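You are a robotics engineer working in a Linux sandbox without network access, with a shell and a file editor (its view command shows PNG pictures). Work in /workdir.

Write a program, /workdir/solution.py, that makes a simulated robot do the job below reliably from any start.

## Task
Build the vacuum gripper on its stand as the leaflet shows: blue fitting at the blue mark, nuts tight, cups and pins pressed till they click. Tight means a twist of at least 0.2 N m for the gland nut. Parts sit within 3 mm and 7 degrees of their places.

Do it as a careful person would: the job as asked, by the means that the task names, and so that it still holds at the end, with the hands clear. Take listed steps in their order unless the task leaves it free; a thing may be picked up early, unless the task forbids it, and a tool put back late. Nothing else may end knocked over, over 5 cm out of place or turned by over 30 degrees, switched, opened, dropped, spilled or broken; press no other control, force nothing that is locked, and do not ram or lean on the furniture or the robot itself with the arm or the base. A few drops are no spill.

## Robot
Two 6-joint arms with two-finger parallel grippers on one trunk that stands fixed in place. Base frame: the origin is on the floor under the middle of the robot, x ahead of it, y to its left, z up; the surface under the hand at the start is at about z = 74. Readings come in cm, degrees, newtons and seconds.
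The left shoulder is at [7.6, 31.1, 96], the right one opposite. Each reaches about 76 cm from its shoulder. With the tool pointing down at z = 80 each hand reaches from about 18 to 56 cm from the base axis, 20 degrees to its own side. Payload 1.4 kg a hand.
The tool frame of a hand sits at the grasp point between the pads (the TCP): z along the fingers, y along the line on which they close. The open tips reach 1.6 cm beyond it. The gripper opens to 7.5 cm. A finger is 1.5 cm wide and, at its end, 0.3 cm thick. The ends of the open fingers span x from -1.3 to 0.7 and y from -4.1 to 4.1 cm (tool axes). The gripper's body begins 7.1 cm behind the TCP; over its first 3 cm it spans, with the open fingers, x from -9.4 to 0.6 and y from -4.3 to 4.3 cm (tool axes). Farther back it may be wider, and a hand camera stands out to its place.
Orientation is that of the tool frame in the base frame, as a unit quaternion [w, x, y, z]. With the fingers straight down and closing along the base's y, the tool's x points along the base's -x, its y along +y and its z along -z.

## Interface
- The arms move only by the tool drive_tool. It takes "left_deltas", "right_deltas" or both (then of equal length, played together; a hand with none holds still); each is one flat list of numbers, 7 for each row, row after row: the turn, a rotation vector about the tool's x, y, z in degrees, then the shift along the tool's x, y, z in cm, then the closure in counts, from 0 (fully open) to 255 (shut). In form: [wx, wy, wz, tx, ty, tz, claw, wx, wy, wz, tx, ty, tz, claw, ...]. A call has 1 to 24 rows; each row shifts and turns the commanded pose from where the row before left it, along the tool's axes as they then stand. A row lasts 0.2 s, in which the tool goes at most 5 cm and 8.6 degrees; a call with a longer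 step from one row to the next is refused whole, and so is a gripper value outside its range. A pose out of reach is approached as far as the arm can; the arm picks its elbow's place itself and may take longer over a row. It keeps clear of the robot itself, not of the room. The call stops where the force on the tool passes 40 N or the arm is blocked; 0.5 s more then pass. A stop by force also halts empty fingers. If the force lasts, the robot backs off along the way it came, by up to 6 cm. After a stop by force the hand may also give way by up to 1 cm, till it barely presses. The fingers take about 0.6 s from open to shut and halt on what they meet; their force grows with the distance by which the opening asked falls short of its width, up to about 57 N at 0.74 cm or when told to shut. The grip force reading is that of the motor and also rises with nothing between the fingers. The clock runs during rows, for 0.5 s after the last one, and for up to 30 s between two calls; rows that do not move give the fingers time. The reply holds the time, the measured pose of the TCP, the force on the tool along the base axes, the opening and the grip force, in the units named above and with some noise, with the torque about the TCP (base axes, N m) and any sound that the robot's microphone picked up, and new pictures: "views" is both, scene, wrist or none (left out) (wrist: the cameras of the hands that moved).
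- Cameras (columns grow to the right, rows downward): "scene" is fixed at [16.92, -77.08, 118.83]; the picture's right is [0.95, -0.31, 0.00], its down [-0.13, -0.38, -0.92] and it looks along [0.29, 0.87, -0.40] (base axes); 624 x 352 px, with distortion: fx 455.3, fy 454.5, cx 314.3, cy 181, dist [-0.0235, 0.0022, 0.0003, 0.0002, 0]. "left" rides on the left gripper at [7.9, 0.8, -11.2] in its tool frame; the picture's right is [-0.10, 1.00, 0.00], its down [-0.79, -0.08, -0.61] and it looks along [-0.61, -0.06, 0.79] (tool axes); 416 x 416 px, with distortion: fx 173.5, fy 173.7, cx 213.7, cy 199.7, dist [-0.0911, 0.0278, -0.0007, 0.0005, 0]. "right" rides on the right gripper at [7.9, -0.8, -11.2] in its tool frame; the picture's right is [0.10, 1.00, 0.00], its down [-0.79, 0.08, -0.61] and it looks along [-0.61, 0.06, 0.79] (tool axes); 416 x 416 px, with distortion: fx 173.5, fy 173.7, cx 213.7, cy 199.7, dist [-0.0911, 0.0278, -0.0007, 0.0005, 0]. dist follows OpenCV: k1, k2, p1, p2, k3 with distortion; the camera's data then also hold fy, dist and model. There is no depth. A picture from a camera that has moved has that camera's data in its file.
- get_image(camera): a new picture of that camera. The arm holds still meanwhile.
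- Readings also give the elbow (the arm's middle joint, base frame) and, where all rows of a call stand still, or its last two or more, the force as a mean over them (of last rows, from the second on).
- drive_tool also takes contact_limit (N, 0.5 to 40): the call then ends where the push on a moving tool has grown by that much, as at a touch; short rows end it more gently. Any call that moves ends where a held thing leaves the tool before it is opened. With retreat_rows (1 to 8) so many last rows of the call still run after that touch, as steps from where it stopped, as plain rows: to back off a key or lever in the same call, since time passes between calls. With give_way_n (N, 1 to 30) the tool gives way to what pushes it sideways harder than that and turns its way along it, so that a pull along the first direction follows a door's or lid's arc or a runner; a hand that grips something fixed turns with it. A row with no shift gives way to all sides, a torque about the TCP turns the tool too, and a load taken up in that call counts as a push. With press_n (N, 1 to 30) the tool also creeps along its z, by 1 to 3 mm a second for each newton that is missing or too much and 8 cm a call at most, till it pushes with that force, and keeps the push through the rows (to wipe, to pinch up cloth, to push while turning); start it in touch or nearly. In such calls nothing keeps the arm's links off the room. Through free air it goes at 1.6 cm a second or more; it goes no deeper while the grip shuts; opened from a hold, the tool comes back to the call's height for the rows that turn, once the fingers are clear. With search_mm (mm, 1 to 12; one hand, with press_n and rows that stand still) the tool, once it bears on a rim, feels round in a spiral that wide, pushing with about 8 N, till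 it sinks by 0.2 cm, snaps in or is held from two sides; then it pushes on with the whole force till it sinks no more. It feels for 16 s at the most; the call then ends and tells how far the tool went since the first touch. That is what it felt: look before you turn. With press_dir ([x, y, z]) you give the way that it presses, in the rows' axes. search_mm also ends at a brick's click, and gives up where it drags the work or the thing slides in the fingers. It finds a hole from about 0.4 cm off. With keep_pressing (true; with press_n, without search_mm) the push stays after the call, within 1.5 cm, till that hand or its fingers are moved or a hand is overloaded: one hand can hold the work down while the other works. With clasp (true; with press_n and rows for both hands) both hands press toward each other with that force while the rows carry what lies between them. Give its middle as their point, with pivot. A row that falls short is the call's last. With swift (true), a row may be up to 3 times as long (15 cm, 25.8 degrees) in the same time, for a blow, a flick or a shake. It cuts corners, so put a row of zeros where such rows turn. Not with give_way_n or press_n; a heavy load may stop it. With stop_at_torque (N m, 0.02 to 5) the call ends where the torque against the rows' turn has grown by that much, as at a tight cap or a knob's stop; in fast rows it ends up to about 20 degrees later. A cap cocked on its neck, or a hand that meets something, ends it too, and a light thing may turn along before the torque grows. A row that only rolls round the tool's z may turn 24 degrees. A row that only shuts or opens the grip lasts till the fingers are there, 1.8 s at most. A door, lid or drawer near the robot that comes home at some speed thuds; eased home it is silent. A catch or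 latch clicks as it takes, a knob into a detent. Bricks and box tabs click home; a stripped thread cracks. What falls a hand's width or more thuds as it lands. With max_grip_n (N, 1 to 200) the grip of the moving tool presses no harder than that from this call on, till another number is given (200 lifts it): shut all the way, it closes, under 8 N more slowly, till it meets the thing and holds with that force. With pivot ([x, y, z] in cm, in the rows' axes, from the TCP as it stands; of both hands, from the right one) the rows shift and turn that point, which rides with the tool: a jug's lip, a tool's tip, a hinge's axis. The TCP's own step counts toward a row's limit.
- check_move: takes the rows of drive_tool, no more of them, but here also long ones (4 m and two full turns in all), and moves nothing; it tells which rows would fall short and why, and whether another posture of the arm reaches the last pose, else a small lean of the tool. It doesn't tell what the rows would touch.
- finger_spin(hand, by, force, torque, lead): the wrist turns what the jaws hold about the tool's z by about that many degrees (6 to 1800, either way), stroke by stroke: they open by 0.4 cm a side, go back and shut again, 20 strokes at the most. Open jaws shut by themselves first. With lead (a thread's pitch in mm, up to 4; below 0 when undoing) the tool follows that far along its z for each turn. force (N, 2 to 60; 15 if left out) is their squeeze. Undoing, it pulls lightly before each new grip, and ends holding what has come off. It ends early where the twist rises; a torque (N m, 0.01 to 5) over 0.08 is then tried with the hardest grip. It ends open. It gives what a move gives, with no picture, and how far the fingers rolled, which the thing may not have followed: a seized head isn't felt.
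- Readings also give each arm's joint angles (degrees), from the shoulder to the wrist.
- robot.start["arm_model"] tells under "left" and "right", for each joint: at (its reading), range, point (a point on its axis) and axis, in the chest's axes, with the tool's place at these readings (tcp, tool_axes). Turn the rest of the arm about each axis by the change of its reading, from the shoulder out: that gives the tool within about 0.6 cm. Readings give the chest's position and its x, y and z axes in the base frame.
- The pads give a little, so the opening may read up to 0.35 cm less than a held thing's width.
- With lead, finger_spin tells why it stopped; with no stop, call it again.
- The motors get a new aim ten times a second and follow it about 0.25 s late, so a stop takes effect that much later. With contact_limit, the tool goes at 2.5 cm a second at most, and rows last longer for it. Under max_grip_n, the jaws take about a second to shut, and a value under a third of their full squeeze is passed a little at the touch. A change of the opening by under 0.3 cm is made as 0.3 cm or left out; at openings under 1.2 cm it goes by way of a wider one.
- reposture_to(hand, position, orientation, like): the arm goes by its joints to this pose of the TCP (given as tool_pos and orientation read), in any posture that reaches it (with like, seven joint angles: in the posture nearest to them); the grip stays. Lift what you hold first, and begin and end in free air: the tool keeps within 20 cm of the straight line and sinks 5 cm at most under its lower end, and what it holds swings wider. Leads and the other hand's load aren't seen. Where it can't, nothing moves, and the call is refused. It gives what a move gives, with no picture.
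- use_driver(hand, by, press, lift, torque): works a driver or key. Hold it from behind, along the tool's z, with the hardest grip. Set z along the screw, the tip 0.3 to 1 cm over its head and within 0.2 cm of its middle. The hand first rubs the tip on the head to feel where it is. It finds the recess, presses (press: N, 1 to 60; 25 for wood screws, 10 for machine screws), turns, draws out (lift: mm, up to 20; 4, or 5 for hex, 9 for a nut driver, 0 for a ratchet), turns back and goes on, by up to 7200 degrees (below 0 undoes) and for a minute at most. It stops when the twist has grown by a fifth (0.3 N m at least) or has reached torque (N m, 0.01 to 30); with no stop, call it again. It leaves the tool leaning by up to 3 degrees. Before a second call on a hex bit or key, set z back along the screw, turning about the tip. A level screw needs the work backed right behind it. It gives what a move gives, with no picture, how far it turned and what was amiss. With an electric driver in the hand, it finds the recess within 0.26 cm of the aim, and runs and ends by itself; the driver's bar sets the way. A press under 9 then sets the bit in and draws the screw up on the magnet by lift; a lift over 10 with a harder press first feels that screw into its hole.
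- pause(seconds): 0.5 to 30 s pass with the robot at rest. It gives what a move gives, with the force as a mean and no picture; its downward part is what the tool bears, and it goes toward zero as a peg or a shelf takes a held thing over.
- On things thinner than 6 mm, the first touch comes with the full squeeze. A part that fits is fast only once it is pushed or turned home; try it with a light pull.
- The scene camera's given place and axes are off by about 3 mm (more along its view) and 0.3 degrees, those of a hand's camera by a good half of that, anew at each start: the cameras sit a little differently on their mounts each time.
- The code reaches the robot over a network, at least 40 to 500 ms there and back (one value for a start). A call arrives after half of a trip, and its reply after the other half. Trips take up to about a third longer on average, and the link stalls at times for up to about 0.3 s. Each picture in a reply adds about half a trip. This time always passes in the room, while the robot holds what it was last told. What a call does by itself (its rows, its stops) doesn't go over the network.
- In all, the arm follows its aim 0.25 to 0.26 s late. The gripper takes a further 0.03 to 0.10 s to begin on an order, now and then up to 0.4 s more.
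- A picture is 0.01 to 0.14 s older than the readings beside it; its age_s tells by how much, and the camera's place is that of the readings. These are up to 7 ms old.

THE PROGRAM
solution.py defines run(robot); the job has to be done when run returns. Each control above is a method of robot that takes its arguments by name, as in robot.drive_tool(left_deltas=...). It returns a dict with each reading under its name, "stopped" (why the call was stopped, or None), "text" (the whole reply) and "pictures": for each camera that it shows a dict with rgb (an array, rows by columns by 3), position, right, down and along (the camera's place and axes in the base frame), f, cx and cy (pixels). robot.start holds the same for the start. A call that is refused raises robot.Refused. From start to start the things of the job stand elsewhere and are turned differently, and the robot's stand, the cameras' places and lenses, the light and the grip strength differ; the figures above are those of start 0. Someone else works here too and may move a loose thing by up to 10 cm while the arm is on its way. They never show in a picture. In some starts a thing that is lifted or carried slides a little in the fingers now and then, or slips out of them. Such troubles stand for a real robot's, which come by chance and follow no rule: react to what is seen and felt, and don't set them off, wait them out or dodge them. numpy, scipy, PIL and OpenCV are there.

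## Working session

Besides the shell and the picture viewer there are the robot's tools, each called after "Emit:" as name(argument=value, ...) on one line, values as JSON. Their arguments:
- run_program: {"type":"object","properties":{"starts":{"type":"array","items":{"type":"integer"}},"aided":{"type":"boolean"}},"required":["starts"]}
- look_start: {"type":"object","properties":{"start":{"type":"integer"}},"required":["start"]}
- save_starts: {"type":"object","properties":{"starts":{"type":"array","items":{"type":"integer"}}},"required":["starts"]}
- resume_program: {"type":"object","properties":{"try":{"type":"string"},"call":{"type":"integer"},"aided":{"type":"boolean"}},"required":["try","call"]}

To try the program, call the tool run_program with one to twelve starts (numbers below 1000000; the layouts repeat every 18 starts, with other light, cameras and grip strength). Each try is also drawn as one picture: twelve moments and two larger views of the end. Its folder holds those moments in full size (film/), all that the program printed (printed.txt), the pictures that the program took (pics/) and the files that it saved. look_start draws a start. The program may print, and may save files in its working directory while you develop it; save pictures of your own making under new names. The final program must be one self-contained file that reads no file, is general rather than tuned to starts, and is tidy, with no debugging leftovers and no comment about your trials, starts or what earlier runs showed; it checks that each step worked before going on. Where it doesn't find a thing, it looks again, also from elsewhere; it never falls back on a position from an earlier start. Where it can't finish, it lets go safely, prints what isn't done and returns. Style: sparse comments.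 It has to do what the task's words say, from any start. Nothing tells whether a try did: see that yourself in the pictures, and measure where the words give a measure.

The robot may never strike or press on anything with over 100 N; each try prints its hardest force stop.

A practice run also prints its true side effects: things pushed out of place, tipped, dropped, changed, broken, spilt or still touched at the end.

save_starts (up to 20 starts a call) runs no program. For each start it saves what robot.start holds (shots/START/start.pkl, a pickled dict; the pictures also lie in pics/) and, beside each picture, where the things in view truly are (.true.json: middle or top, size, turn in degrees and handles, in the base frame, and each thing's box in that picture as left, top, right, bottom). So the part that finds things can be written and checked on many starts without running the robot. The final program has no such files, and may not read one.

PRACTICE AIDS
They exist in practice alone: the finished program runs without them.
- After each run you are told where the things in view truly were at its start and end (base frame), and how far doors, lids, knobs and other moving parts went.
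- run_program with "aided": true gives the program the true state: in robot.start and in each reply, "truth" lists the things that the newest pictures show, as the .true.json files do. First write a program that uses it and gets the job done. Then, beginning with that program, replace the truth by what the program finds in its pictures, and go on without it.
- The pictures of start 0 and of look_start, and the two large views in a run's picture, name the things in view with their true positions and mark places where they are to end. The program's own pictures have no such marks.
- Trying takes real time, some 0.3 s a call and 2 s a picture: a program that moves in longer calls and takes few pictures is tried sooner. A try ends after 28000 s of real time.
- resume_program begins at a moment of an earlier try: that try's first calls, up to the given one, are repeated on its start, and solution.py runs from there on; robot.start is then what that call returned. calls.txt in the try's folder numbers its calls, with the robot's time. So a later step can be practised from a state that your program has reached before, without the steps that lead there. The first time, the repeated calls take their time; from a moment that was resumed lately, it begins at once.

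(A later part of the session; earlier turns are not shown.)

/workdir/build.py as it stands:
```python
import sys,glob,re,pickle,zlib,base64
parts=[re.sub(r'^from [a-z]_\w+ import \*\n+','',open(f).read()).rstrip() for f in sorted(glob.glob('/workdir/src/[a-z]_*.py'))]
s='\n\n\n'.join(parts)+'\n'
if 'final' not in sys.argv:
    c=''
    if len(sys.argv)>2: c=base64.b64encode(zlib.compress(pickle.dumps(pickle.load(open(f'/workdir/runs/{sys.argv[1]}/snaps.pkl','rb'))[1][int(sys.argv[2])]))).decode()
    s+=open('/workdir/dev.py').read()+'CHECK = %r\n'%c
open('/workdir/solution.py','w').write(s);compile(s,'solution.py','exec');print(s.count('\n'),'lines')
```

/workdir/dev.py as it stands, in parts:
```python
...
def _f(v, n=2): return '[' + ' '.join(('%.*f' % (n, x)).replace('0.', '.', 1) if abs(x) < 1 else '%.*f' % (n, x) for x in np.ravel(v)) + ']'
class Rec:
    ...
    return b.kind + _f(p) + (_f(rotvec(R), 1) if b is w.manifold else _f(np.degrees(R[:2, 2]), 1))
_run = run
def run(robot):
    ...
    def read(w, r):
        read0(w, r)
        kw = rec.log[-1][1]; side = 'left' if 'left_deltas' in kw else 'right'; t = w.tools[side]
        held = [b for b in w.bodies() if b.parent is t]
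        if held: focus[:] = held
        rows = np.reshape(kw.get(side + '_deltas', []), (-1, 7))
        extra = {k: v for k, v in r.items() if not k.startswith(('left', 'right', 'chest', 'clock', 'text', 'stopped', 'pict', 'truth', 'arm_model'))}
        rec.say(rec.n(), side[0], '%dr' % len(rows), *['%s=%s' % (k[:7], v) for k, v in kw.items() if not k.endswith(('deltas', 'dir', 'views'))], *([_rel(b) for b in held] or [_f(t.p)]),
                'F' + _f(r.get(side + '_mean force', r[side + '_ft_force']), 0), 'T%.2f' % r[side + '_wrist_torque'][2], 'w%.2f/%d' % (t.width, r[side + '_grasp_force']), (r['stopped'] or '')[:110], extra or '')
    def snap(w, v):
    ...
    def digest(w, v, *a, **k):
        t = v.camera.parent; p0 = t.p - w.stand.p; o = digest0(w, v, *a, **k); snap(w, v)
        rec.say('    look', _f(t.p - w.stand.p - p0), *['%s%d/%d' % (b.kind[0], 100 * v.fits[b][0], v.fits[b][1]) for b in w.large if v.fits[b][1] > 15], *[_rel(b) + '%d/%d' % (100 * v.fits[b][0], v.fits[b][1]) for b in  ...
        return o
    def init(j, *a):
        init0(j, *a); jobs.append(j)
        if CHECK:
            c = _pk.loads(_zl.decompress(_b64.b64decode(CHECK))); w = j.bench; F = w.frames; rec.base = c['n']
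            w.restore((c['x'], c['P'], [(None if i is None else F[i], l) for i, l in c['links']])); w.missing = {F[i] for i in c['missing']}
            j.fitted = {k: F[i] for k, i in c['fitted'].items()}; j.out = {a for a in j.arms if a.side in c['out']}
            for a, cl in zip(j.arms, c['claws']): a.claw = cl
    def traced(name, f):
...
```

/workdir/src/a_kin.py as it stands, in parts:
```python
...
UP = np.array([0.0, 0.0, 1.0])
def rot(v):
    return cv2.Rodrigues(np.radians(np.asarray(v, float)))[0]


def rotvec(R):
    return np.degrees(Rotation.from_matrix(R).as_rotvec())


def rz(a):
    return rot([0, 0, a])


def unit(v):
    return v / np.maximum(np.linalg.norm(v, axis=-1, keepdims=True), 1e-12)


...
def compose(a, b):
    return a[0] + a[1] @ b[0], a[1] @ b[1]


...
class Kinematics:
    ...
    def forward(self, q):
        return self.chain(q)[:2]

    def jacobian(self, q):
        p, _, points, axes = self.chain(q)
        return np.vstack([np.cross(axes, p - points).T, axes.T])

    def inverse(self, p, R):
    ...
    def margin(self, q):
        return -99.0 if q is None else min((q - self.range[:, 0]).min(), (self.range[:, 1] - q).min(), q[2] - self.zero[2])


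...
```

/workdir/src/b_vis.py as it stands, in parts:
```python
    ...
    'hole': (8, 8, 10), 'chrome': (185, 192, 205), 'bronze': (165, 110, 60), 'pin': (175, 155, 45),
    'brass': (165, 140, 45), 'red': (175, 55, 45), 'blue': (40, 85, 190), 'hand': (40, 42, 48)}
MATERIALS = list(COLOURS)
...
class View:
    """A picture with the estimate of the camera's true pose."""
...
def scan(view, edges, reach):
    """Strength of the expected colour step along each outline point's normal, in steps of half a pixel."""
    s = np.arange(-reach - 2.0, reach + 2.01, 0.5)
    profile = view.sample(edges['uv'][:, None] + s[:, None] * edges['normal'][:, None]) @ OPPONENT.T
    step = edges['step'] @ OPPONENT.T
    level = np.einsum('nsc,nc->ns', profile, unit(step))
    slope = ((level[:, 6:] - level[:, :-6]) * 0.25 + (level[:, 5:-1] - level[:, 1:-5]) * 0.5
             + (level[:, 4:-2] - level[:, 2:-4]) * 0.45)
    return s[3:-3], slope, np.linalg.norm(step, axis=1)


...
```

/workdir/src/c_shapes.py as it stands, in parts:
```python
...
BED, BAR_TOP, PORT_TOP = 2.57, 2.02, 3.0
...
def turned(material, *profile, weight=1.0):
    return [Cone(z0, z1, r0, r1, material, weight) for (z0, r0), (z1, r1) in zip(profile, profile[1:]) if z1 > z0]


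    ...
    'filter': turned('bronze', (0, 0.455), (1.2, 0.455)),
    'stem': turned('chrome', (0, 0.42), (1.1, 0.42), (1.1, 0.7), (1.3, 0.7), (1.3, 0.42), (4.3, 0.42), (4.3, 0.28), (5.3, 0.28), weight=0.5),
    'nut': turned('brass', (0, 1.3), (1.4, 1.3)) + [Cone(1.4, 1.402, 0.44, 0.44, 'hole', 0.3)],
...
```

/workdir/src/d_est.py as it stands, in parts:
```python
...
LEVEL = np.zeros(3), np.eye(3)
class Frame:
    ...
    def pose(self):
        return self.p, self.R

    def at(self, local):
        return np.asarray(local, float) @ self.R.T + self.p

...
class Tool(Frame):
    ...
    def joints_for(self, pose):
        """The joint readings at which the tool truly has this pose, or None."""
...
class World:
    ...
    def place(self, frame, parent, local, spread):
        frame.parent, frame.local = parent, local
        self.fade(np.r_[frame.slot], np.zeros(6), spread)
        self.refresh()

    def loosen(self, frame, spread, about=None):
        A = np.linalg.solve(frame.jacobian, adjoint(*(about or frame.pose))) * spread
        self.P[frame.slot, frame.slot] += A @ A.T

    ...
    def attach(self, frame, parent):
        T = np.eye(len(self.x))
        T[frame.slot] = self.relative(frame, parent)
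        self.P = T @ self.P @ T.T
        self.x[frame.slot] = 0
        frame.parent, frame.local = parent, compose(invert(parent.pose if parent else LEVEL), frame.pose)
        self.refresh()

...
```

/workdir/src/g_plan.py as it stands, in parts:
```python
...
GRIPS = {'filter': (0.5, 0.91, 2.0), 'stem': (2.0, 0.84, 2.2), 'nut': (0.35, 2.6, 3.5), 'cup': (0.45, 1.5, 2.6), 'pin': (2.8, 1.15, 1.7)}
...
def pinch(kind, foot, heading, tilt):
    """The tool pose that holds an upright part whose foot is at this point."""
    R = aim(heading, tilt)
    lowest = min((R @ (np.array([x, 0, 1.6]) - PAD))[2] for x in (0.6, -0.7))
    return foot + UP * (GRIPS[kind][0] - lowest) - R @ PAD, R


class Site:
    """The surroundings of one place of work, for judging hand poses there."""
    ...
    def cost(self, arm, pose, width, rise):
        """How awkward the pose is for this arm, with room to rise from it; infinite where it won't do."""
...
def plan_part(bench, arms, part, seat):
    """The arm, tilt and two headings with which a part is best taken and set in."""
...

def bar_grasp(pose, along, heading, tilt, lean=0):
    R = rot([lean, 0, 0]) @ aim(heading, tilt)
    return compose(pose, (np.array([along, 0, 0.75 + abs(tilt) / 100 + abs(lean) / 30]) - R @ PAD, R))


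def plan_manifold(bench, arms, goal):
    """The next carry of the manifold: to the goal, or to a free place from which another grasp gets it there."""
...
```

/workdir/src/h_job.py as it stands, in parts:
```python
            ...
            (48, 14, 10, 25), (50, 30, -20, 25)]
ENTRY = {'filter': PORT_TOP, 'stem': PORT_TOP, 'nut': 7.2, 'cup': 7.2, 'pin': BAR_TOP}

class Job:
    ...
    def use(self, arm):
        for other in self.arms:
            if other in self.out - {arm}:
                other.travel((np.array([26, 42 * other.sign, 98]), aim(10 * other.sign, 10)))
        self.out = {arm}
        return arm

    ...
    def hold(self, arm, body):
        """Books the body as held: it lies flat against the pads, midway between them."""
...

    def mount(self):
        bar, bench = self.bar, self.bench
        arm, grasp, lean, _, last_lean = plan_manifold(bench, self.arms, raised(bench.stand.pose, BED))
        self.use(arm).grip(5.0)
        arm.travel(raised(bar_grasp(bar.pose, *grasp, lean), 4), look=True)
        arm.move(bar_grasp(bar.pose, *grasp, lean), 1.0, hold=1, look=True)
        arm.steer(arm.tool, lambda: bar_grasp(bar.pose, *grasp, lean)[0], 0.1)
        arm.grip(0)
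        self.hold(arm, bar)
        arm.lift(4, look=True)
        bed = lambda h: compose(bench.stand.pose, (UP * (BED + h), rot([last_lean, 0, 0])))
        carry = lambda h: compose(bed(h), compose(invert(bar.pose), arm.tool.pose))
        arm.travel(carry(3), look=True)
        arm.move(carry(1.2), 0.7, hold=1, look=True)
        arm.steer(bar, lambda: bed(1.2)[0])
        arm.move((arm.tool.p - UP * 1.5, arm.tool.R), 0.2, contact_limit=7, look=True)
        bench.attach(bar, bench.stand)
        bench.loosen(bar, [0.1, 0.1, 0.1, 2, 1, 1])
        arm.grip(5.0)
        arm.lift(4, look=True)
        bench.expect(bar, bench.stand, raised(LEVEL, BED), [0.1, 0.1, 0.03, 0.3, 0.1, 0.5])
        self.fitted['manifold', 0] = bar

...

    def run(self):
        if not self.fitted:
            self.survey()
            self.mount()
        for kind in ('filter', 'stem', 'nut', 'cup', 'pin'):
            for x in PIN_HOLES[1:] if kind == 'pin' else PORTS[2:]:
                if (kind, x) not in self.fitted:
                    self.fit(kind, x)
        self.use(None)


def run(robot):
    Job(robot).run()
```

```bash
cd /workdir && cp -r src old/src_v1 && cat > src/f_arm.py <<'E'
from e_find import *


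class Unfinished(Exception):
    pass


def raised(pose, height):
    return pose[0] + UP * height, pose[1]


def between(a, b, stride, swing):
    """Poses on the straight way from a to b, in steps no longer than the stride and the swing."""
    way, turn = b[0] - a[0], rotvec(a[1].T @ b[1])
    n = int(max(np.linalg.norm(way) / stride, np.linalg.norm(turn) / swing)) + 1
    return [(a[0] + way * s, a[1] @ rot(turn * s)) for s in np.arange(1, n + 1) / n]


class Arm:
    """Moves one hand. Poses are true ones, as the bench estimates them; each joint is led by its friction's play."""
    PLAY = np.array([0.04, 0.22, 0.14, 0.42, 0.35, 0.6])

    def __init__(self, robot, bench, side):
        self.robot, self.bench, self.side = robot, bench, side
        self.tool, self.kin = bench.tools[side], bench.tools[side].kin
        self.sign = 1 if side == 'left' else -1
        self.claw, self.reply, self.view, self.heard = 0.0, robot.start, None, ''
        self.sense, self.strain, self.bound = np.zeros(6), np.zeros(6), False

    @property
    def push(self):
        return self.reply[self.side + '_ft_force'][2]

    @property
    def twist(self):
        return self.reply[self.side + '_wrist_torque'][2]

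    def command(self, q):
        return compose(self.kin.forward(q + self.strain + self.PLAY * self.sense), self.tool.slip)

    def send(self, path, hold=0, look=False, **options):
        path = path[:1] + [pose for a, b in zip(path, path[1:]) for pose in between(a, b, 4.9, 8.5)]
        rows = [np.r_[rotvec(a[1].T @ b[1]), a[1].T @ (b[0] - a[0]), self.claw] for a, b in zip(path, path[1:])]
        rows += [np.r_[np.zeros(6), self.claw]] * hold
        for i in range(0, len(rows), 24):
            if look and i + 24 >= len(rows):
                options['views'] = 'wrist'
            self.reply = self.robot.drive_tool(**{self.side + '_deltas': np.ravel(rows[i:i + 24]).tolist()}, **options)
            self.heard += self.reply.get('heard') or ''
            self.bench.read(self.reply)
            if self.reply['stopped']:
                break
        if look:
            self.look(self.reply.get('pictures'))
        return self.reply['stopped']

    def drive(self, joints, **options):
        """Goes through these joint readings; tells why it stopped, if it did."""
        joints = [self.tool.q] + joints
        path = [self.command(joints[0])]
        for a, b in zip(joints, joints[1:]):
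            self.sense = np.clip(self.sense + (b - a) / 0.05, -1, 1)
            path.append(self.command(b))
        stopped = self.send(path, **options)
        if self.bound and not stopped:
            self.strain = self.strain + joints[-1] - self.tool.q
        return stopped

    def relax(self):
        """Takes the command back to where the hand is, so that it no longer pushes."""
        before = self.command(self.tool.q)
        self.sense, self.strain, self.bound = np.zeros(6), np.zeros(6), False
        self.send([before] + between(before, self.command(self.tool.q), 0.25, 2))

    def look(self, pictures=None):
        pictures = pictures or self.robot.get_image(camera=self.side)['pictures']
        self.view = View(pictures[self.side], self.bench.cameras[self.side])
        self.bench.digest(self.view)

    def follow(self, poses, **options):
        joints = [q for q in map(self.tool.joints_for, poses) if self.kin.margin(q) > 0]
        if not joints:
            raise Unfinished('a place is out of reach')
        return self.drive(joints, **options)

    def move(self, pose, stride=1.0, **options):
        return self.follow(between(self.tool.pose, pose, stride, 6), **options)

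    def lift(self, height, stride=1.5, **options):
        return self.move(raised(self.tool.pose, height), stride, **options)

    def travel(self, pose, ceiling=86.0, bend=None, **options):
        """Rises, swings across by the joints and comes down on the pose."""
        columns = []
        for end in (self.tool.pose, pose):
            column = [end] + between(end, raised(end, max(ceiling - end[0][2], 0)), 1.6, 6)
            columns.append([q for q in map(self.tool.joints_for, column) if self.kin.margin(q) > 1])
        rise, fall = columns[0] or [self.tool.q], columns[1][::-1]
        if not fall:
            raise Unfinished('a place is out of reach')
        floor = min(self.kin.forward(q)[0][2] for q in (rise[-1], fall[0]))
        for n in range(1, 99):
            path = [self.kin.forward(q) for q in np.linspace(rise[-1], fall[0], n + 1)]
            if all(len(between(a, b, 3.5, 7)) == 1 for a, b in zip(path, path[1:])):
                break
        path = [(np.r_[p[:2], max(p[2], floor)], R) for p, R in path[1:-1]]
        across = [self.kin.inverse(*(bend(*pose) if bend else pose)) for pose in path]
        return self.drive(rise[1:] + [q for q in across if self.kin.margin(q) > 0] + fall, hold=1, **options)

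    def grip(self, width, force=200, **options):
        self.claw = float(np.clip(255 * (1 - width / 7.5), 0, 255))
        self.send([], hold=1 + (width == 0), max_grip_n=force, **options)

    def creep(self, point, shifts, turn=(0, 0, 0), leeway=(2, 2, 2), **options):
        """Small moves of a point that rides with the hand; sideways they use the least motion of the joints."""
        J = self.tool.jacobian[:, :6].copy()
        J[:3] += np.radians(np.cross(J[3:].T, point)).T
        weight = 1 / np.r_[0.03, 0.03, 0.03, leeway] ** 2
        gain = np.linalg.solve(J.T * weight @ J + 4 * np.eye(6), J.T * weight)
        gain[:, 2] = np.linalg.solve(J.T @ J + 1e-4 * np.eye(6), J[2])
        return self.drive([self.tool.q + gain @ np.r_[shift, turn] for shift in shifts], **options)
E
python - <<'E'
import re
s=open('/workdir/src/b_vis.py').read()
s=s.replace("'hand': (40, 42, 48)}","'hand': (40, 42, 48), 'mirror': (0, 0, 0)}")
s=s.replace('''    level = np.einsum('nsc,nc->ns', profile, unit(step))
    slope = ((level[:, 6:] - level[:, :-6]) * 0.25 + (level[:, 5:-1] - level[:, 1:-5]) * 0.5
             + (level[:, 4:-2] - level[:, 2:-4]) * 0.45)
    return s[3:-3], slope, np.linalg.norm(step, axis=1)
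''','''    change = ((profile[:, 6:] - profile[:, :-6]) * 0.25 + (profile[:, 5:-1] - profile[:, 1:-5]) * 0.5
              + (profile[:, 4:-2] - profile[:, 2:-4]) * 0.45)
    shiny = (edges['inner'] == MATERIALS.index('mirror')) | (edges['outer'] == MATERIALS.index('mirror'))
    slope = np.where(shiny[:, None], np.linalg.norm(change, axis=2), np.einsum('nsc,nc->ns', change, unit(step)))
    return s[3:-3], slope, np.where(shiny, 40, np.linalg.norm(step, axis=1))
''')
open('/workdir/src/b_vis.py','w').write(s)
s=open('/workdir/src/c_shapes.py').read()
s=s.replace("'stem': turned('chrome'","'stem': turned('mirror'")
open('/workdir/src/c_shapes.py','w').write(s)
s=open('/workdir/src/h_job.py').read()
a=s.index('    def mount(self):');b=s.index('    def run(self):')
s=s[:a]+'''    def misfit(self, body, pose):
        """The shift and the turn that bring a body to a pose; a round part may keep its spin."""
        if body in self.bench.parts:
            return pose[0] - body.p, np.degrees(np.cross(body.R[:, 2], pose[1][:, 2]))
        return pose[0] - body.p, rotvec(pose[1] @ body.R.T)

    def carrying(self, arm, body, pose):
        R = rot(self.misfit(body, pose)[1])
        return pose[0] + R @ (arm.tool.p - body.p), R @ arm.tool.R

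    def steer(self, arm, body, pose, sink=None, gain=0.8, **options):
        shift, turn = self.misfit(body, pose)
        shift = np.r_[shift[:2] * gain, min(shift[2], 0) if sink is None else -sink]
        n = int(np.linalg.norm(shift) / 0.5) + 2
        leeway = (0.5, 0.5, 0.15) if body is self.bar else (2, 2, 2)
        return arm.creep(body.p, shift * np.arange(1, n + 1)[:, None] / n, turn, leeway, **options)

    def feed(self, arm, body, seat, rim, depth, builtin=False):
        """Lowers a held body past a rim until it is within the depth over its seat, feeling round where it is held up."""
        height = lambda: (body.p - seat()[0])[2]
        arm.move(self.carrying(arm, body, raised(seat(), rim + 1.1)), 0.5)
        self.steer(arm, body, raised(seat(), rim + 0.55), look=True)
        self.steer(arm, body, raised(seat(), rim + 0.15))
        arm.bound, stuck = True, 0
        if builtin:
            arm.send([], hold=3, press_n=10, search_mm=3, press_dir=(arm.tool.reading[1].T @ -UP).tolist(), look=True)
            print(arm.reply['text'].split('chest axes')[1])
            arm.strain = arm.tool.joints_for(raised(arm.tool.pose, -max(arm.push - 2, 0) / 40)) - arm.tool.q
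        for _ in range(40):
            if height() < depth:
                return True
            if arm.push < 8:
                self.steer(arm, body, seat(), sink=0.3, gain=0.7 if height() > rim - 0.2 else 0.2)
                continue
            stuck += 1
            if stuck > 8:
                break
            arm.look()
            if stuck % 3:
                self.steer(arm, body, seat(), sink=0)
            else:
                a = np.radians(np.arange(1, 20) * 40.0)
                r = 0.1 * (1 + stuck // 3) * np.minimum(np.minimum(a / 6, 1), (a[-1] - a) / 1.4)
                arm.creep(body.p, np.c_[r * np.cos(a), r * np.sin(a), 0 * a])
        return False

    def reach(self, arm, pose, opening):
        """Brings the open hand to a pose that is asked anew after each picture."""
        self.use(arm).claw = 255 * (1 - opening / 7.5)
        arm.travel(raised(pose(), 4), look=True)
        arm.move(raised(pose(), 1.0), 0.8, look=True)
        self.steer(arm, arm.tool, raised(pose(), 0.35))
        self.steer(arm, arm.tool, pose())

    def mount(self):
        bar, bench = self.bar, self.bench
        arm, grasp, lean, _, last_lean = plan_manifold(bench, self.arms, raised(bench.stand.pose, BED))
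        self.reach(arm, lambda: bar_grasp(bar.pose, *grasp, lean), 5.0)
        arm.grip(0)
        self.hold(arm, bar)
        arm.lift(4, look=True)
        bed = lambda: compose(bench.stand.pose, (UP * BED, rot([last_lean, 0, 0])))
        arm.travel(self.carrying(arm, bar, raised(bed(), 3)), look=True)
        if not self.feed(arm, bar, bed, 0.73, 0.12):
            raise Unfinished('the manifold does not go into the stand')
        arm.relax()
        bench.attach(bar, bench.stand)
        bench.place(bar, bench.stand, raised(LEVEL, BED), [0.06, 0.06, 0.02, 0.3, 0.1, 0.4])
        arm.grip(5.0)
        arm.lift(4, look=True)
        self.fitted['manifold', 0] = bar

    def pick(self, arm, part, heading, tilt):
        self.reach(arm, lambda: pinch(part.kind, part.p, heading, tilt), GRIPS[part.kind][2] + 0.6)
        arm.grip(0)
        self.bench.loosen(part.parent, [0.03, 0.03, 0, 0, 0, 0.2])
        self.hold(arm, part)
        arm.lift(3, 0.7, look=True)

    def release(self, arm, part, opening):
        arm.relax()
        self.bench.attach(part, self.bar)
        self.bench.loosen(part, [0.05, 0.05, 0.1, 2, 2, 0])
        self.bench.loosen(self.bar, [0.03, 0.03, 0, 0.2, 0, 0.2])
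        arm.grip(opening)

    def press(self, arm, part, seat):
        for _ in range(10):
            if 'click' in arm.heard:
                return True
            if arm.push > 32:
                break
            self.steer(arm, part, seat(), sink=0.15, gain=0.2, look=True)
        return False

    def tighten(self, nut, x):
        bench = self.bench
        arm, tilt, first, last = plan_strokes(bench, self.arms, nut)
        foot = lambda: self.bar.at([x, 0, (nut.p - self.bar.p)[2]])
        arc = lambda a, b, step: np.linspace(a, b, int(abs(b - a) / step) + 2)[1:]
        arm.lift(5) if arm in self.out else None
        self.reach(arm, lambda: pinch('nut', foot(), first, tilt), 4.0)

        def turn(angle, step, sink, **options):
            p, R, c = *arm.tool.pose, foot()
            arm.bound = True
            return arm.follow([(c + rz(a) @ (p - c) - UP * sink, rz(a) @ R) for a in arc(0, -angle, step)], **options)

        for i in range(24):
            arm.grip(0, 15)
            self.hold(arm, nut)
            tight = turn(first - last, 7, 0.15, stop_at_torque=0.2, look=i < 2) or arm.twist > 0.2
            self.release(arm, nut, 3.8)
            now = np.degrees(np.arctan2(-arm.tool.R[0, 1], arm.tool.R[1, 1]))
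            arm.follow([pinch('nut', foot(), h, tilt) for h in arc(now, first, 7)], look=True)
            self.steer(arm, arm.tool, pinch('nut', foot(), first, tilt))
            if tight:
                break
        arm.grip(0)
        self.hold(arm, nut)
        for i in range(30):
            turn(3, 1, 0)
            if abs(arm.twist) > (0.45 if x < 9 else 2.5) or 'crack' in arm.heard:
                break
        self.release(arm, nut, 3.8)
        arm.lift(5.5, 1.0, look=True)
        self.fitted['tight', x] = nut

    def fit(self, kind, x):
        bar, bench = self.bar, self.bench
        part = next(p for p in bench.parts if p.kind == kind and p.parent is not bar)
        level, rim, depth = SEATS[kind]
        seat = lambda: compose(bar.pose, (np.array([x, 0, level]), np.eye(3)))
        arm, tilt, first, second = plan_part(bench, self.arms, part, seat()[0])
        self.pick(arm, part, first, tilt)
        arm.travel(pinch(kind, seat()[0] + UP * (rim + 2.2), second, tilt), look=True)
        arm.heard = ''
        if not self.feed(arm, part, seat, rim, depth, builtin=x > 9 or x < -6):
            raise Unfinished(f'a {kind} does not go in')
        if kind in ('cup', 'pin'):
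            self.press(arm, part, seat)
        arm.look()
        self.release(arm, part, GRIPS[kind][2])
        if kind == 'filter':
            bench.place(part, bar, (np.array([x, 0, .7]), np.eye(3)), [0] * 6)
        arm.lift(5, 1.0, look=True)
        self.fitted[kind, x] = part

'''+s[b:]
s=s.replace("ENTRY = {'filter': PORT_TOP, 'stem': PORT_TOP, 'nut': 7.2, 'cup': 7.2, 'pin': BAR_TOP}","SEATS = {'filter': (2.5, 0.5, 0.2), 'stem': (1.9, 1.1, 0.3), 'nut': (2.8, 4.4, 0.3), 'cup': (6.2, 1.0, 0.7), 'pin': (0.82, 1.2, 0.8)}")
s=s.replace('''                    self.fit(kind, x)
''','''                    self.fit(kind, x)
                if kind == 'nut' and ('tight', x) not in self.fitted:
                    self.tighten(self.fitted[kind, x], x)
''').replace("PIN_HOLES[1:]","PIN_HOLES[::-1]")
open('/workdir/src/h_job.py','w').write(s)
s=open('/workdir/src/g_plan.py').read()
s=s.replace('''def bar_grasp(''','''def plan_strokes(bench, arms, nut):
    """The arm, tilt and the two headings between which a nut is best turned."""
    site, options = Site(bench, nut.p, [nut]), []
    for arm, tilt in product(arms, range(0, 41, 5)):
        headings = np.arange(-130, 131, 10)
        costs = np.array([site.cost(arm, pinch('nut', nut.p, h, tilt), 3.8, 5) for h in headings])
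        for i, j in product(range(len(costs)), repeat=2):
            if 3 <= j - i <= 15:
                options.append((costs[i:j + 1].max() + 60 / (j - i) + (tilt / 10) ** 2, arm, tilt, headings[j], headings[i]))
    cost, *plan = min(options, key=lambda o: o[0])
    if cost == np.inf:
        raise Unfinished('a nut cannot be turned')
    return plan


def bar_grasp(''')
open('/workdir/src/g_plan.py','w').write(s)
s=open('/workdir/dev.py').read()
s=s.replace("if not k.endswith(('deltas', 'dir', 'views'))]","if not k.endswith(('deltas', 'dir', 'views')) and v != 200]")
s=s.replace("(r['stopped'] or '')[:110], extra or '')","(r['stopped'] or '')[:110], extra or '', *[_tru(b, r) for b in focus])")
s=s.replace("_run = run","""def _tru(b, r):
    h = {'manifold': 3, 'filter': 1.2, 'stem': 5.3, 'nut': 1.4, 'cup': 2, 'pin': 5}[b.kind]; c = b.at([0, -.85 * (b.kind == 'manifold'), h / 2])
    T = [t for t in r.get('truth') or [] if t['name'].endswith(b.kind)]
    if not T: return ''
    t = min(T, key=lambda t: np.linalg.norm(t['centre'] - c)); d = t['centre'] - c
    return '' if np.linalg.norm(d) > 4 else '~' + _f(b.world.stand.R.T @ d, 1) + 'y%d t%d' % (t['yaw'], t['tilt'])
_run = run""")
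s=s.replace("for a, cl in zip(j.arms, c['claws']): a.claw = cl","for a, cl in zip(j.arms, c['claws']): a.claw = cl")
open('/workdir/dev.py','w').write(s)
E
python build.py; cat t_plan.py; cat lay.py | head -30
```

```text
1310 lines
import sys,time;sys.path.insert(0,'src')
from g_plan import *
import geo
from lay import layout
np.set_printoptions(precision=1,suppress=True,linewidth=200)
ST={0:(46.8,2.5),1:(41.9,2.5),2:(41.8,7.5),3:(46.8,-2.5),4:(41.8,7.5),5:(41.8,2.5),7:(41.8,-2.5),9:(46.8,7.5),10:(51.8,2.5),11:(46.8,-2.5),12:(46.8,-2.5),14:(56.8,7.5),15:(51.8,12.5),16:(51.8,12.5),17:(41.8,-7.5)}
class Rb:pass
def make(s):
    P=layout(s);rb=Rb();rb.start=geo.start(s);w=Bench(rb.start);A=[Arm(rb,w,k) for k in w.tools]
    def put(b,n,yy):
        y=list(P[n].values())[0]['yaw'];w.place(b,None,(np.r_[np.mean(list(P[n]),0)[:2],74]-rz(y)@[0,yy,0],rz(y)),[0]*6)
    put(w.manifold,'gripper manifold',-.85);put(w.rack,'cup stem',4.5);put(w.board,'gland nut',-2.8);w.place(w.stand,None,(np.r_[ST[s],74],rz(-90)),[0]*6)
    return w,A
if __name__=='__main__':
  for s in map(int,sys.argv[1:]):
    w,A=make(s);goal=raised(w.stand.pose,BED);t=time.time();o=[s]
    for i in range(3):
        try: a,g,l,pose,l2=plan_manifold(w,A,goal)
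        except Unfinished as e: o.append(e);break
        o+=[a.side[0],g,l,l2];w.place(w.manifold,None,pose,[0]*6)
        if pose is goal: break
        o+=['via',pose[0][:2],round(rotvec(pose[1])[2])]
    o.append('%.1fs |'%(time.time()-t));t=time.time();w.place(w.manifold,None,goal,[0]*6)
    for kind,z,xs in (('filter',2.5,PORTS),('stem',1.9,PORTS),('nut',2.2,PORTS),('cup',6.2,PORTS),('pin',.82,PIN_HOLES)):
        o.append(kind)
        for i,(part,x) in enumerate(zip([p for p in w.parts if p.kind==kind],xs)):
            if i in (0,len(xs)-1):
              try: a,*pl=plan_part(w,A,part,w.manifold.at([x,0,z]));o.append(a.side[0]+'%d/%d/%d'%tuple(pl))
              except Unfinished as e: o.append('FAIL')
              if kind=='pin': o.append('%.2f'%Site(w,w.manifold.p,[part]).clearance(pinch(kind,w.manifold.at([x,0,z]),pl[2],pl[0]),1.7))
            w.place(part,w.manifold,(np.array([x,0,z if kind!='filter' else .7]),np.eye(3)),[0]*6)
    print(*o,'%.1fs'%((time.time()-t)/10),flush=True)
import json,glob,numpy as np
from kin import *
np.set_printoptions(precision=1,suppress=True,linewidth=200)
def layout(s):
    P={}
    for f in glob.glob(f'/workdir/shots/{s}/pics/*.true.json'):
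        d=json.load(open(f))
        for t in (d if isinstance(d,list) else d.get('things',d)):
            P.setdefault(t['name'],{})[tuple(t['centre'])]=t
    return P
if __name__=='__main__':
  for s in range(18):
    P=layout(s)
    print(s,*[(k.split()[-1],len(v),np.mean(list(v),0)[:2],list(v.values())[0]['yaw']) for k,v in P.items()])
```

```bash
cd /workdir && sed -i '/arm.lift(5) if arm in self.out else None/d' src/h_job.py && python build.py
```

```text
1309 lines
```

Emit:
run_program(starts=[0], aided=true)

```text
start 0: the program ran to its end; ended at 204 s after 94 calls; force stops 0; side effects: gr stem is still touched; picture: runs/009_start0/film.png
truly, at the start (base frame, cm): gripper manifold middle [31.5, 8.1, 75.5], turned 91.0 degrees; bronze filter middle [46.4, 35.9, 76.4], turned -102.0 degrees; cup stem middle [55.2, 34.0, 77.3], turned -102.0 degrees; bronze filter middle [45.5, 32.0, 76.4], turned -102.0 degrees; cup stem middle [54.3, 30.1, 77.3], turned -102.0 degrees; bronze filter middle [44.7, 28.1, 76.4], turned -102.0 degrees; cup stem middle [53.5, 26.2, 77.3], turned -102.0 degrees; bronze filter middle [43.8, 24.2, 76.4], turned -102.0 degrees; cup stem middle [52.6, 22.3, 77.3], turned -102.0 degrees; gland nut middle [44.3, -16.4, 75.5], turned -104.0 degrees; suction cup middle [49.9, -17.8, 75.8], turned -104.0 degrees; gland nut middle [43.1, -21.0, 75.5], turned -104.0 degrees; suction cup middle [48.7, -22.5, 75.8], turned -104.0 degrees; gland nut middle [41.9, -25.7, 75.5], turned -104.0 degrees; suction cup middle [47.6, -27.1, 75.8], turned -104.0 degrees; gland nut middle [40.8, -30.3, 75.5], turned -104.0 degrees
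truly, at the end (base frame, cm): gripper manifold middle [45.4, 2.5, 79.0], turned -95.0 degrees; cup stem middle [47.0, -0.6, 82.9], turned -122.0 degrees; gland nut middle [44.3, -16.4, 75.5], turned -104.0 degrees; suction cup middle [49.9, -17.8, 75.8], turned -104.0 degrees; gland nut middle [43.1, -21.0, 75.5], turned -104.0 degrees; suction cup middle [48.7, -22.5, 75.8], turned -104.0 degrees; gland nut middle [41.9, -25.7, 75.5], turned -104.0 degrees; suction cup middle [47.6, -27.1, 75.8], turned -104.0 degrees; gland nut middle [40.8, -30.3, 75.5], turned -104.0 degrees; suction cup middle [46.4, -31.8, 75.8], turned -104.0 degrees; cup board middle [45.2, -24.0, 74.7], turned -104.0 degrees; gripper leaflet middle [72.6, 10.1, 87.3], turned -85.0 degrees; stem rack middle [49.5, 29.1, 74.9], turned -102.0 degrees; cell middle [43.8, -67.1, 75.7], turned -90.0 degrees; cradle middle [43.8, -67.0, 74.8], turned -90.0 degrees
: [[1.0, 0.0, 0.0002], [0.0, 1.0, 0.0], [-0.0002, 0.0, 1.0]]
Traceback (most recent call last):
  File "solution.py", line 1299, in run
    try: _run(rec)
         ~~~~^^^^^
  File "solution.py", line 1226, in run
    Job(robot).run()
    ~~~~~~~~~~~~~~^^
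  File "solution.py", line 1219, in run
    self.fit(kind, x)
    ~~~~~~~~^^^^^^^^^
  File "solution.py", line 1290, in g
    try: return f(j, *a, **k)
                ~^^^^^^^^^^^^
  File "solution.py", line 1202, in fit
    raise Unfinished(f'a {kind} does not go in')
<run_path>.Unfinished: a stem does not go in
```

```bash
cd /workdir; sed -n '/>> mount/,$p' runs/009_start0/o.txt | cut -c1-170 | head -125
```

```text
>> mount @8 44s
>> reach left . 5.0 @8 44s
9 r 16r [26.08 -42.09 97.88] F[4 -2 2] T-0.07 w7.50/0  
10 l 21r [30.55 6.19 80.06] F[-2 1 2] T-0.04 w4.99/0  
    look [.20 .00 -.04] s95/75 m83/247
11 l 4r [30.47 6.24 77.07] F[0 0 3] T-0.04 w4.99/0  
    look [.06 .09 .02] s88/65 m78/261
>> steer left left . @11 57s
>> misfit left . @11 57s
12 l 3r [30.44 6.13 76.23] F[0 0 2] T-0.06 w4.99/0  
>> steer left left . @12 59s
>> misfit left . @12 59s
13 l 2r [30.59 6.14 76.02] F[-3 5 2] T0.00 w4.99/0  
14 l 2r [30.56 6.21 75.93] F[3 -4 2] T0.07 w2.98/57  
15 l 3r manifold[-5.36 -15.84 3.84][.7 .7 -179.6] F[0 -1 -6] T0.08 w2.98/57   ~[-.1 .2 -.1]y90 t1
    look [.02 -.11 .01] s94/85 m82/207 manifold[-5.35 -15.84 3.84][.9 -.4 -179.6]82/207
>> carrying left manifold . @15 66s
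>> misfit manifold . @15 66s
16 l 24r manifold[.53 -7.56 10.22][.2 1.0 -42.6] F[-8 5 -4] T-0.10 w2.98/57   ~[-.1 .2 -.1]y-133 t1
17 l 10r manifold[-.67 -.37 5.50][-.5 1.9 .2] F[-0 -0 -1] T-0.04 w2.98/56   ~[-.1 .2 -.1]y-90 t2
    look [.05 .02 -.02] s97/86 m75/207 manifold[-.70 -.31 5.47][-.3 2.1 .2]75/207
>> feed left manifold . 0.73 0.12 @17 84s
>> carrying left manifold . @17 84s
>> misfit manifold . @17 84s
18 l 3r manifold[-.15 -.07 4.22][-.3 .4 -.0] F[-6 2 -1] T0.04 w2.98/56   ~[.0 .1 -.0]y-90 t1
>> steer left manifold . @18 87s
>> misfit manifold . @18 87s
19 l 2r manifold[-.06 -.03 3.80][.0 .1 -.0] F[3 -2 -3] T0.01 w2.98/57   ~[.0 .2 -.1]y-90 t1
    look [-.06 -.05 -.03] s95/92 m76/207 manifold[-.01 -.10 3.77][-.1 .2 -.2]76/207
>> steer left manifold . @19 90s
>> misfit manifold . @19 90s
20 l 2r manifold[.15 .28 3.58][.3 -.4 .1] F[-3 2 -2] T-0.05 w2.98/56   ~[-.0 .1 -.1]y-90 t1
>> steer left manifold . @20 92s
>> misfit manifold . @20 92s
21 l 2r manifold[.08 .21 3.41][.3 -.4 -.0] F[-7 3 1] T0.09 w2.98/57   ~[.0 .2 -.0]y-90 t0
>> steer left manifold . @21 94s
>> misfit manifold . @21 94s
22 l 2r manifold[.17 .10 3.32][.4 -.4 -.1] F[7 -3 5] T-0.04 w2.98/57   ~[-.1 .2 .1]y-90 t0
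>> steer left manifold . @22 96s
>> misfit manifold . @22 96s
23 l 2r manifold[.07 .10 3.18][.5 -.4 -.2] F[5 -2 9] T-0.07 w2.98/56   ~[.0 .2 .2]y-90 t0
    look [.11 -.06 .23] s93/91 m73/196 manifold[.13 .21 3.41][.7 -.4 -.1]73/196
>> steer left manifold . @24 99s
>> misfit manifold . @24 99s
25 l 2r manifold[.13 .22 3.47][.6 -.4 .0] F[3 -1 5] T-0.10 w2.98/56   ~[-.0 .1 -.1]y-90 t0
>> steer left manifold . @25 102s
>> misfit manifold . @25 102s
26 l 2r manifold[.12 .20 3.35][.5 -.4 .0] F[-6 3 10] T-0.07 w2.98/56   ~[-.0 .1 .1]y-90 t0
    look [.01 -.01 .04] s93/92 m73/197 manifold[.13 .21 3.39][.5 -.3 -.0]73/197
>> steer left manifold . @27 105s
>> misfit manifold . @27 105s
28 l 2r manifold[.05 .11 3.43][.5 -.3 -.0] F[6 -4 8] T-0.14 w2.98/56   ~[.0 .2 -.0]y-90 t0
    look [.06 -.02 .05] s86/91 m75/202 manifold[.07 .18 3.48][.6 -.2 -.0]75/202
30 l 19r manifold[.03 -.06 2.91][-.2 -.0 .0] F[-8 4 -2] T-0.10 w2.98/57   ~[-.0 .2 -.2]y-90 t1
>> steer left manifold . @30 117s
>> misfit manifold . @30 117s
31 l 2r manifold[.04 -.07 2.67][-.2 -.2 -.0] F[-6 3 4] T-0.02 w2.98/57   ~[-.0 .2 -.1]y-90 t0
32 l 4r manifold[.13 -.01 2.82][.1 -.3 -.0] F[1 -0 -2] T-0.03 w2.98/56   ~[-.1 .2 -.2]y-90 t0
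33 l 1r [46.54 4.21 78.79] F[2 -1 -1] T-0.02 w4.99/0   ~[-.0 .1 .0]y-90 t0
34 l 3r [46.69 4.26 82.84] F[1 -1 -3] T0.07 w4.99/0   ~[-.0 .1 .0]y-90 t0
    look [-.05 -.00 -.20] s95/92 m82/257 manifold[-.05 -.02 2.60][.0 .1 .1]82/257
>> fit filter 3.08 @34 125s
>> pick left filter 10 20 @34 125s
>> reach left . 2.6 @34 125s
35 l 20r [45.43 35.68 82.08] F[-1 1 3] T0.03 w2.59/0   ~[.0 .2 -.0]y-90 t0
    look [-.06 .15 .02] s82/18 r96/78 manifold[-.05 -.02 2.60][.1 .0 .1]0/0
36 l 4r [45.45 35.76 78.97] F[-1 0 3] T0.00 w2.59/0   ~[-.1 .2 -.0]y-90 t0
    look [-.06 .02 -.03] r94/71 manifold[-.06 -.02 2.60][.0 .0 .1]0/0
>> steer left left . @36 133s
>> misfit left . @36 133s
37 l 3r [45.60 35.74 78.33] F[0 -0 2] T0.00 w2.59/0   ~[-.1 .2 -.0]y-90 t0
>> steer left left . @37 134s
>> misfit left . @37 134s
38 l 2r [45.65 35.78 78.05] F[-2 1 3] T-0.01 w2.59/0   ~[-.1 .2 -.0]y-90 t0
39 l 2r [45.69 35.71 78.07] F[-0 1 2] T-0.02 w0.76/56   ~[-.1 .2 -.0]y-90 t0
40 l 5r filter[-33.48 -.08 2.17][-.0 -.5] F[0 0 -4] T0.07 w0.76/57   ~[.0 .2 -.1]y-103 t0
    look [-.05 -.10 -.11] s94/16 r96/73 filter[-33.37 -.11 2.08][-.1 -.8]95/13
41 l 19r filter[3.13 -.17 5.38][-.7 -.5] F[-3 2 2] T-0.05 w0.78/57   ~[.0 .2 .0]y-132 t0
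    look [-.07 -.14 .05] s96/87 b98/26 m90/172 filter[3.27 -.23 5.43][-1.0 -.9]94/14
>> feed left filter . 0.5 0.2 @41 147s
>> carrying left filter . @41 147s
>> misfit filter . @41 147s
42 l 3r filter[3.05 .14 4.23][-.1 -.2] F[-6 4 1] T0.02 w0.78/56   ~[-.2 .1 -.0]y-132 t1
>> steer left filter . @42 149s
>> misfit filter . @42 149s
43 l 3r filter[3.05 -.16 3.43][.4 .3] F[0 -1 2] T0.04 w0.78/56   ~[-.3 .2 -.0]y-132 t2
    look [.12 .12 -.04] s95/96 b97/24 m88/188 filter[2.93 -.03 3.38][.1 -.3]89/11
>> steer left filter . @43 151s
>> misfit filter . @43 151s
44 l 2r filter[3.07 .02 3.08][.2 -.3] F[-9 6 0] T-0.03 w0.78/56   ~[-.2 .3 .0]y-132 t2
>> steer left filter . @44 153s
>> misfit filter . @44 153s
45 l 2r filter[3.12 .06 2.63][-.3 -.6] F[-2 1 -1] T0.04 w0.76/56   ~[-.2 .2 -.0]y-132 t1
    look [.03 .02 -.04] s96/94 b98/25 m85/183 filter[3.10 .10 2.59][-.3 -.9]86/3
>> release left filter 2.0 @46 157s
47 l 1r filter[3.08 .12 2.57][-.3 -1.0] F[8 -7 1] T-0.05 w0.76/57   ~[-.1 .2 .0]y-132 t1
48 l 1r [46.12 -.46 81.32] F[7 -5 0] T-0.06 w1.96/0   ~[-.0 .2 -2.0]y-124 t0
49 l 6r [46.36 -.57 86.37] F[-0 0 -3] T-0.01 w1.96/0   ~[-.0 .3 -.1]y-124 t0
    look [-.02 -.05 -.08] s97/76 b99/28 m92/157 filter[3.08 -.00 .70][-.0 -.0]0/0
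>> fit filter 9.23 @49 163s
>> pick left filter 0 25 @49 163s
>> reach left . 2.6 @49 163s
50 l 16r [44.13 31.95 82.06] F[-4 1 3] T0.04 w2.56/0   ~[-.1 .3 -.1]y-124 t0
    look [.05 .11 .07] s92/28 r96/68 m88/27 filter[3.08 .00 .70][.0 .0]0/0
51 l 4r [44.53 31.89 79.07] F[1 1 2] T0.04 w2.56/0   ~[-.1 .3 -.1]y-124 t0
    look [-.03 .04 -.03] s89/27 r96/66 m82/23 filter[3.08 .00 .70][.0 .0]0/0
>> steer left left . @51 171s
>> misfit left . @51 171s
52 l 3r [44.65 31.95 78.40] F[-0 0 3] T0.06 w2.56/0   ~[-.1 .3 -.1]y-124 t0
>> steer left left . @52 173s
>> misfit left . @52 173s
53 l 2r [44.59 31.88 77.97] F[-1 0 3] T0.01 w2.56/0   ~[-.1 .3 -.1]y-124 t0
54 l 2r [44.62 31.86 77.93] F[-4 -0 2] T0.00 w0.00/43   ~[-.1 .3 -.1]y-124 t0
55 l 5r filter[-29.44 -.99 2.16][-.2 -.5] F[0 0 -4] T0.05 w0.00/43   
    look [-.05 -.01 -.05] s92/27 r96/74 m86/24 filter[-29.43 -1.04 2.10][-.2 -.4]15/9
56 l 20r filter[9.20 -.04 5.45][.1 -.0] F[-1 0 2] T-0.06 w0.00/44   
    look [-.00 -.06 .09] s96/65 b99/30 m87/149 filter[9.27 -.05 5.54][-.0 -.2]0/11
>> feed left filter . 0.5 0.2 @56 182s
>> carrying left filter . @56 182s
>> misfit filter . @56 182s
57 l 3r filter[9.23 -.02 4.17][-.1 -.2] F[-1 1 2] T0.04 w0.00/43   
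>> steer left filter . @57 183s
>> misfit filter . @57 183s
58 l 3r filter[9.29 .09 3.59][-.2 -.2] F[-2 -0 3] T0.02 w0.00/43   
    look [-.03 -.04 .01] s96/69 b99/29 m85/161 filter[9.33 .06 3.61][-.2 -.3]36/7
```

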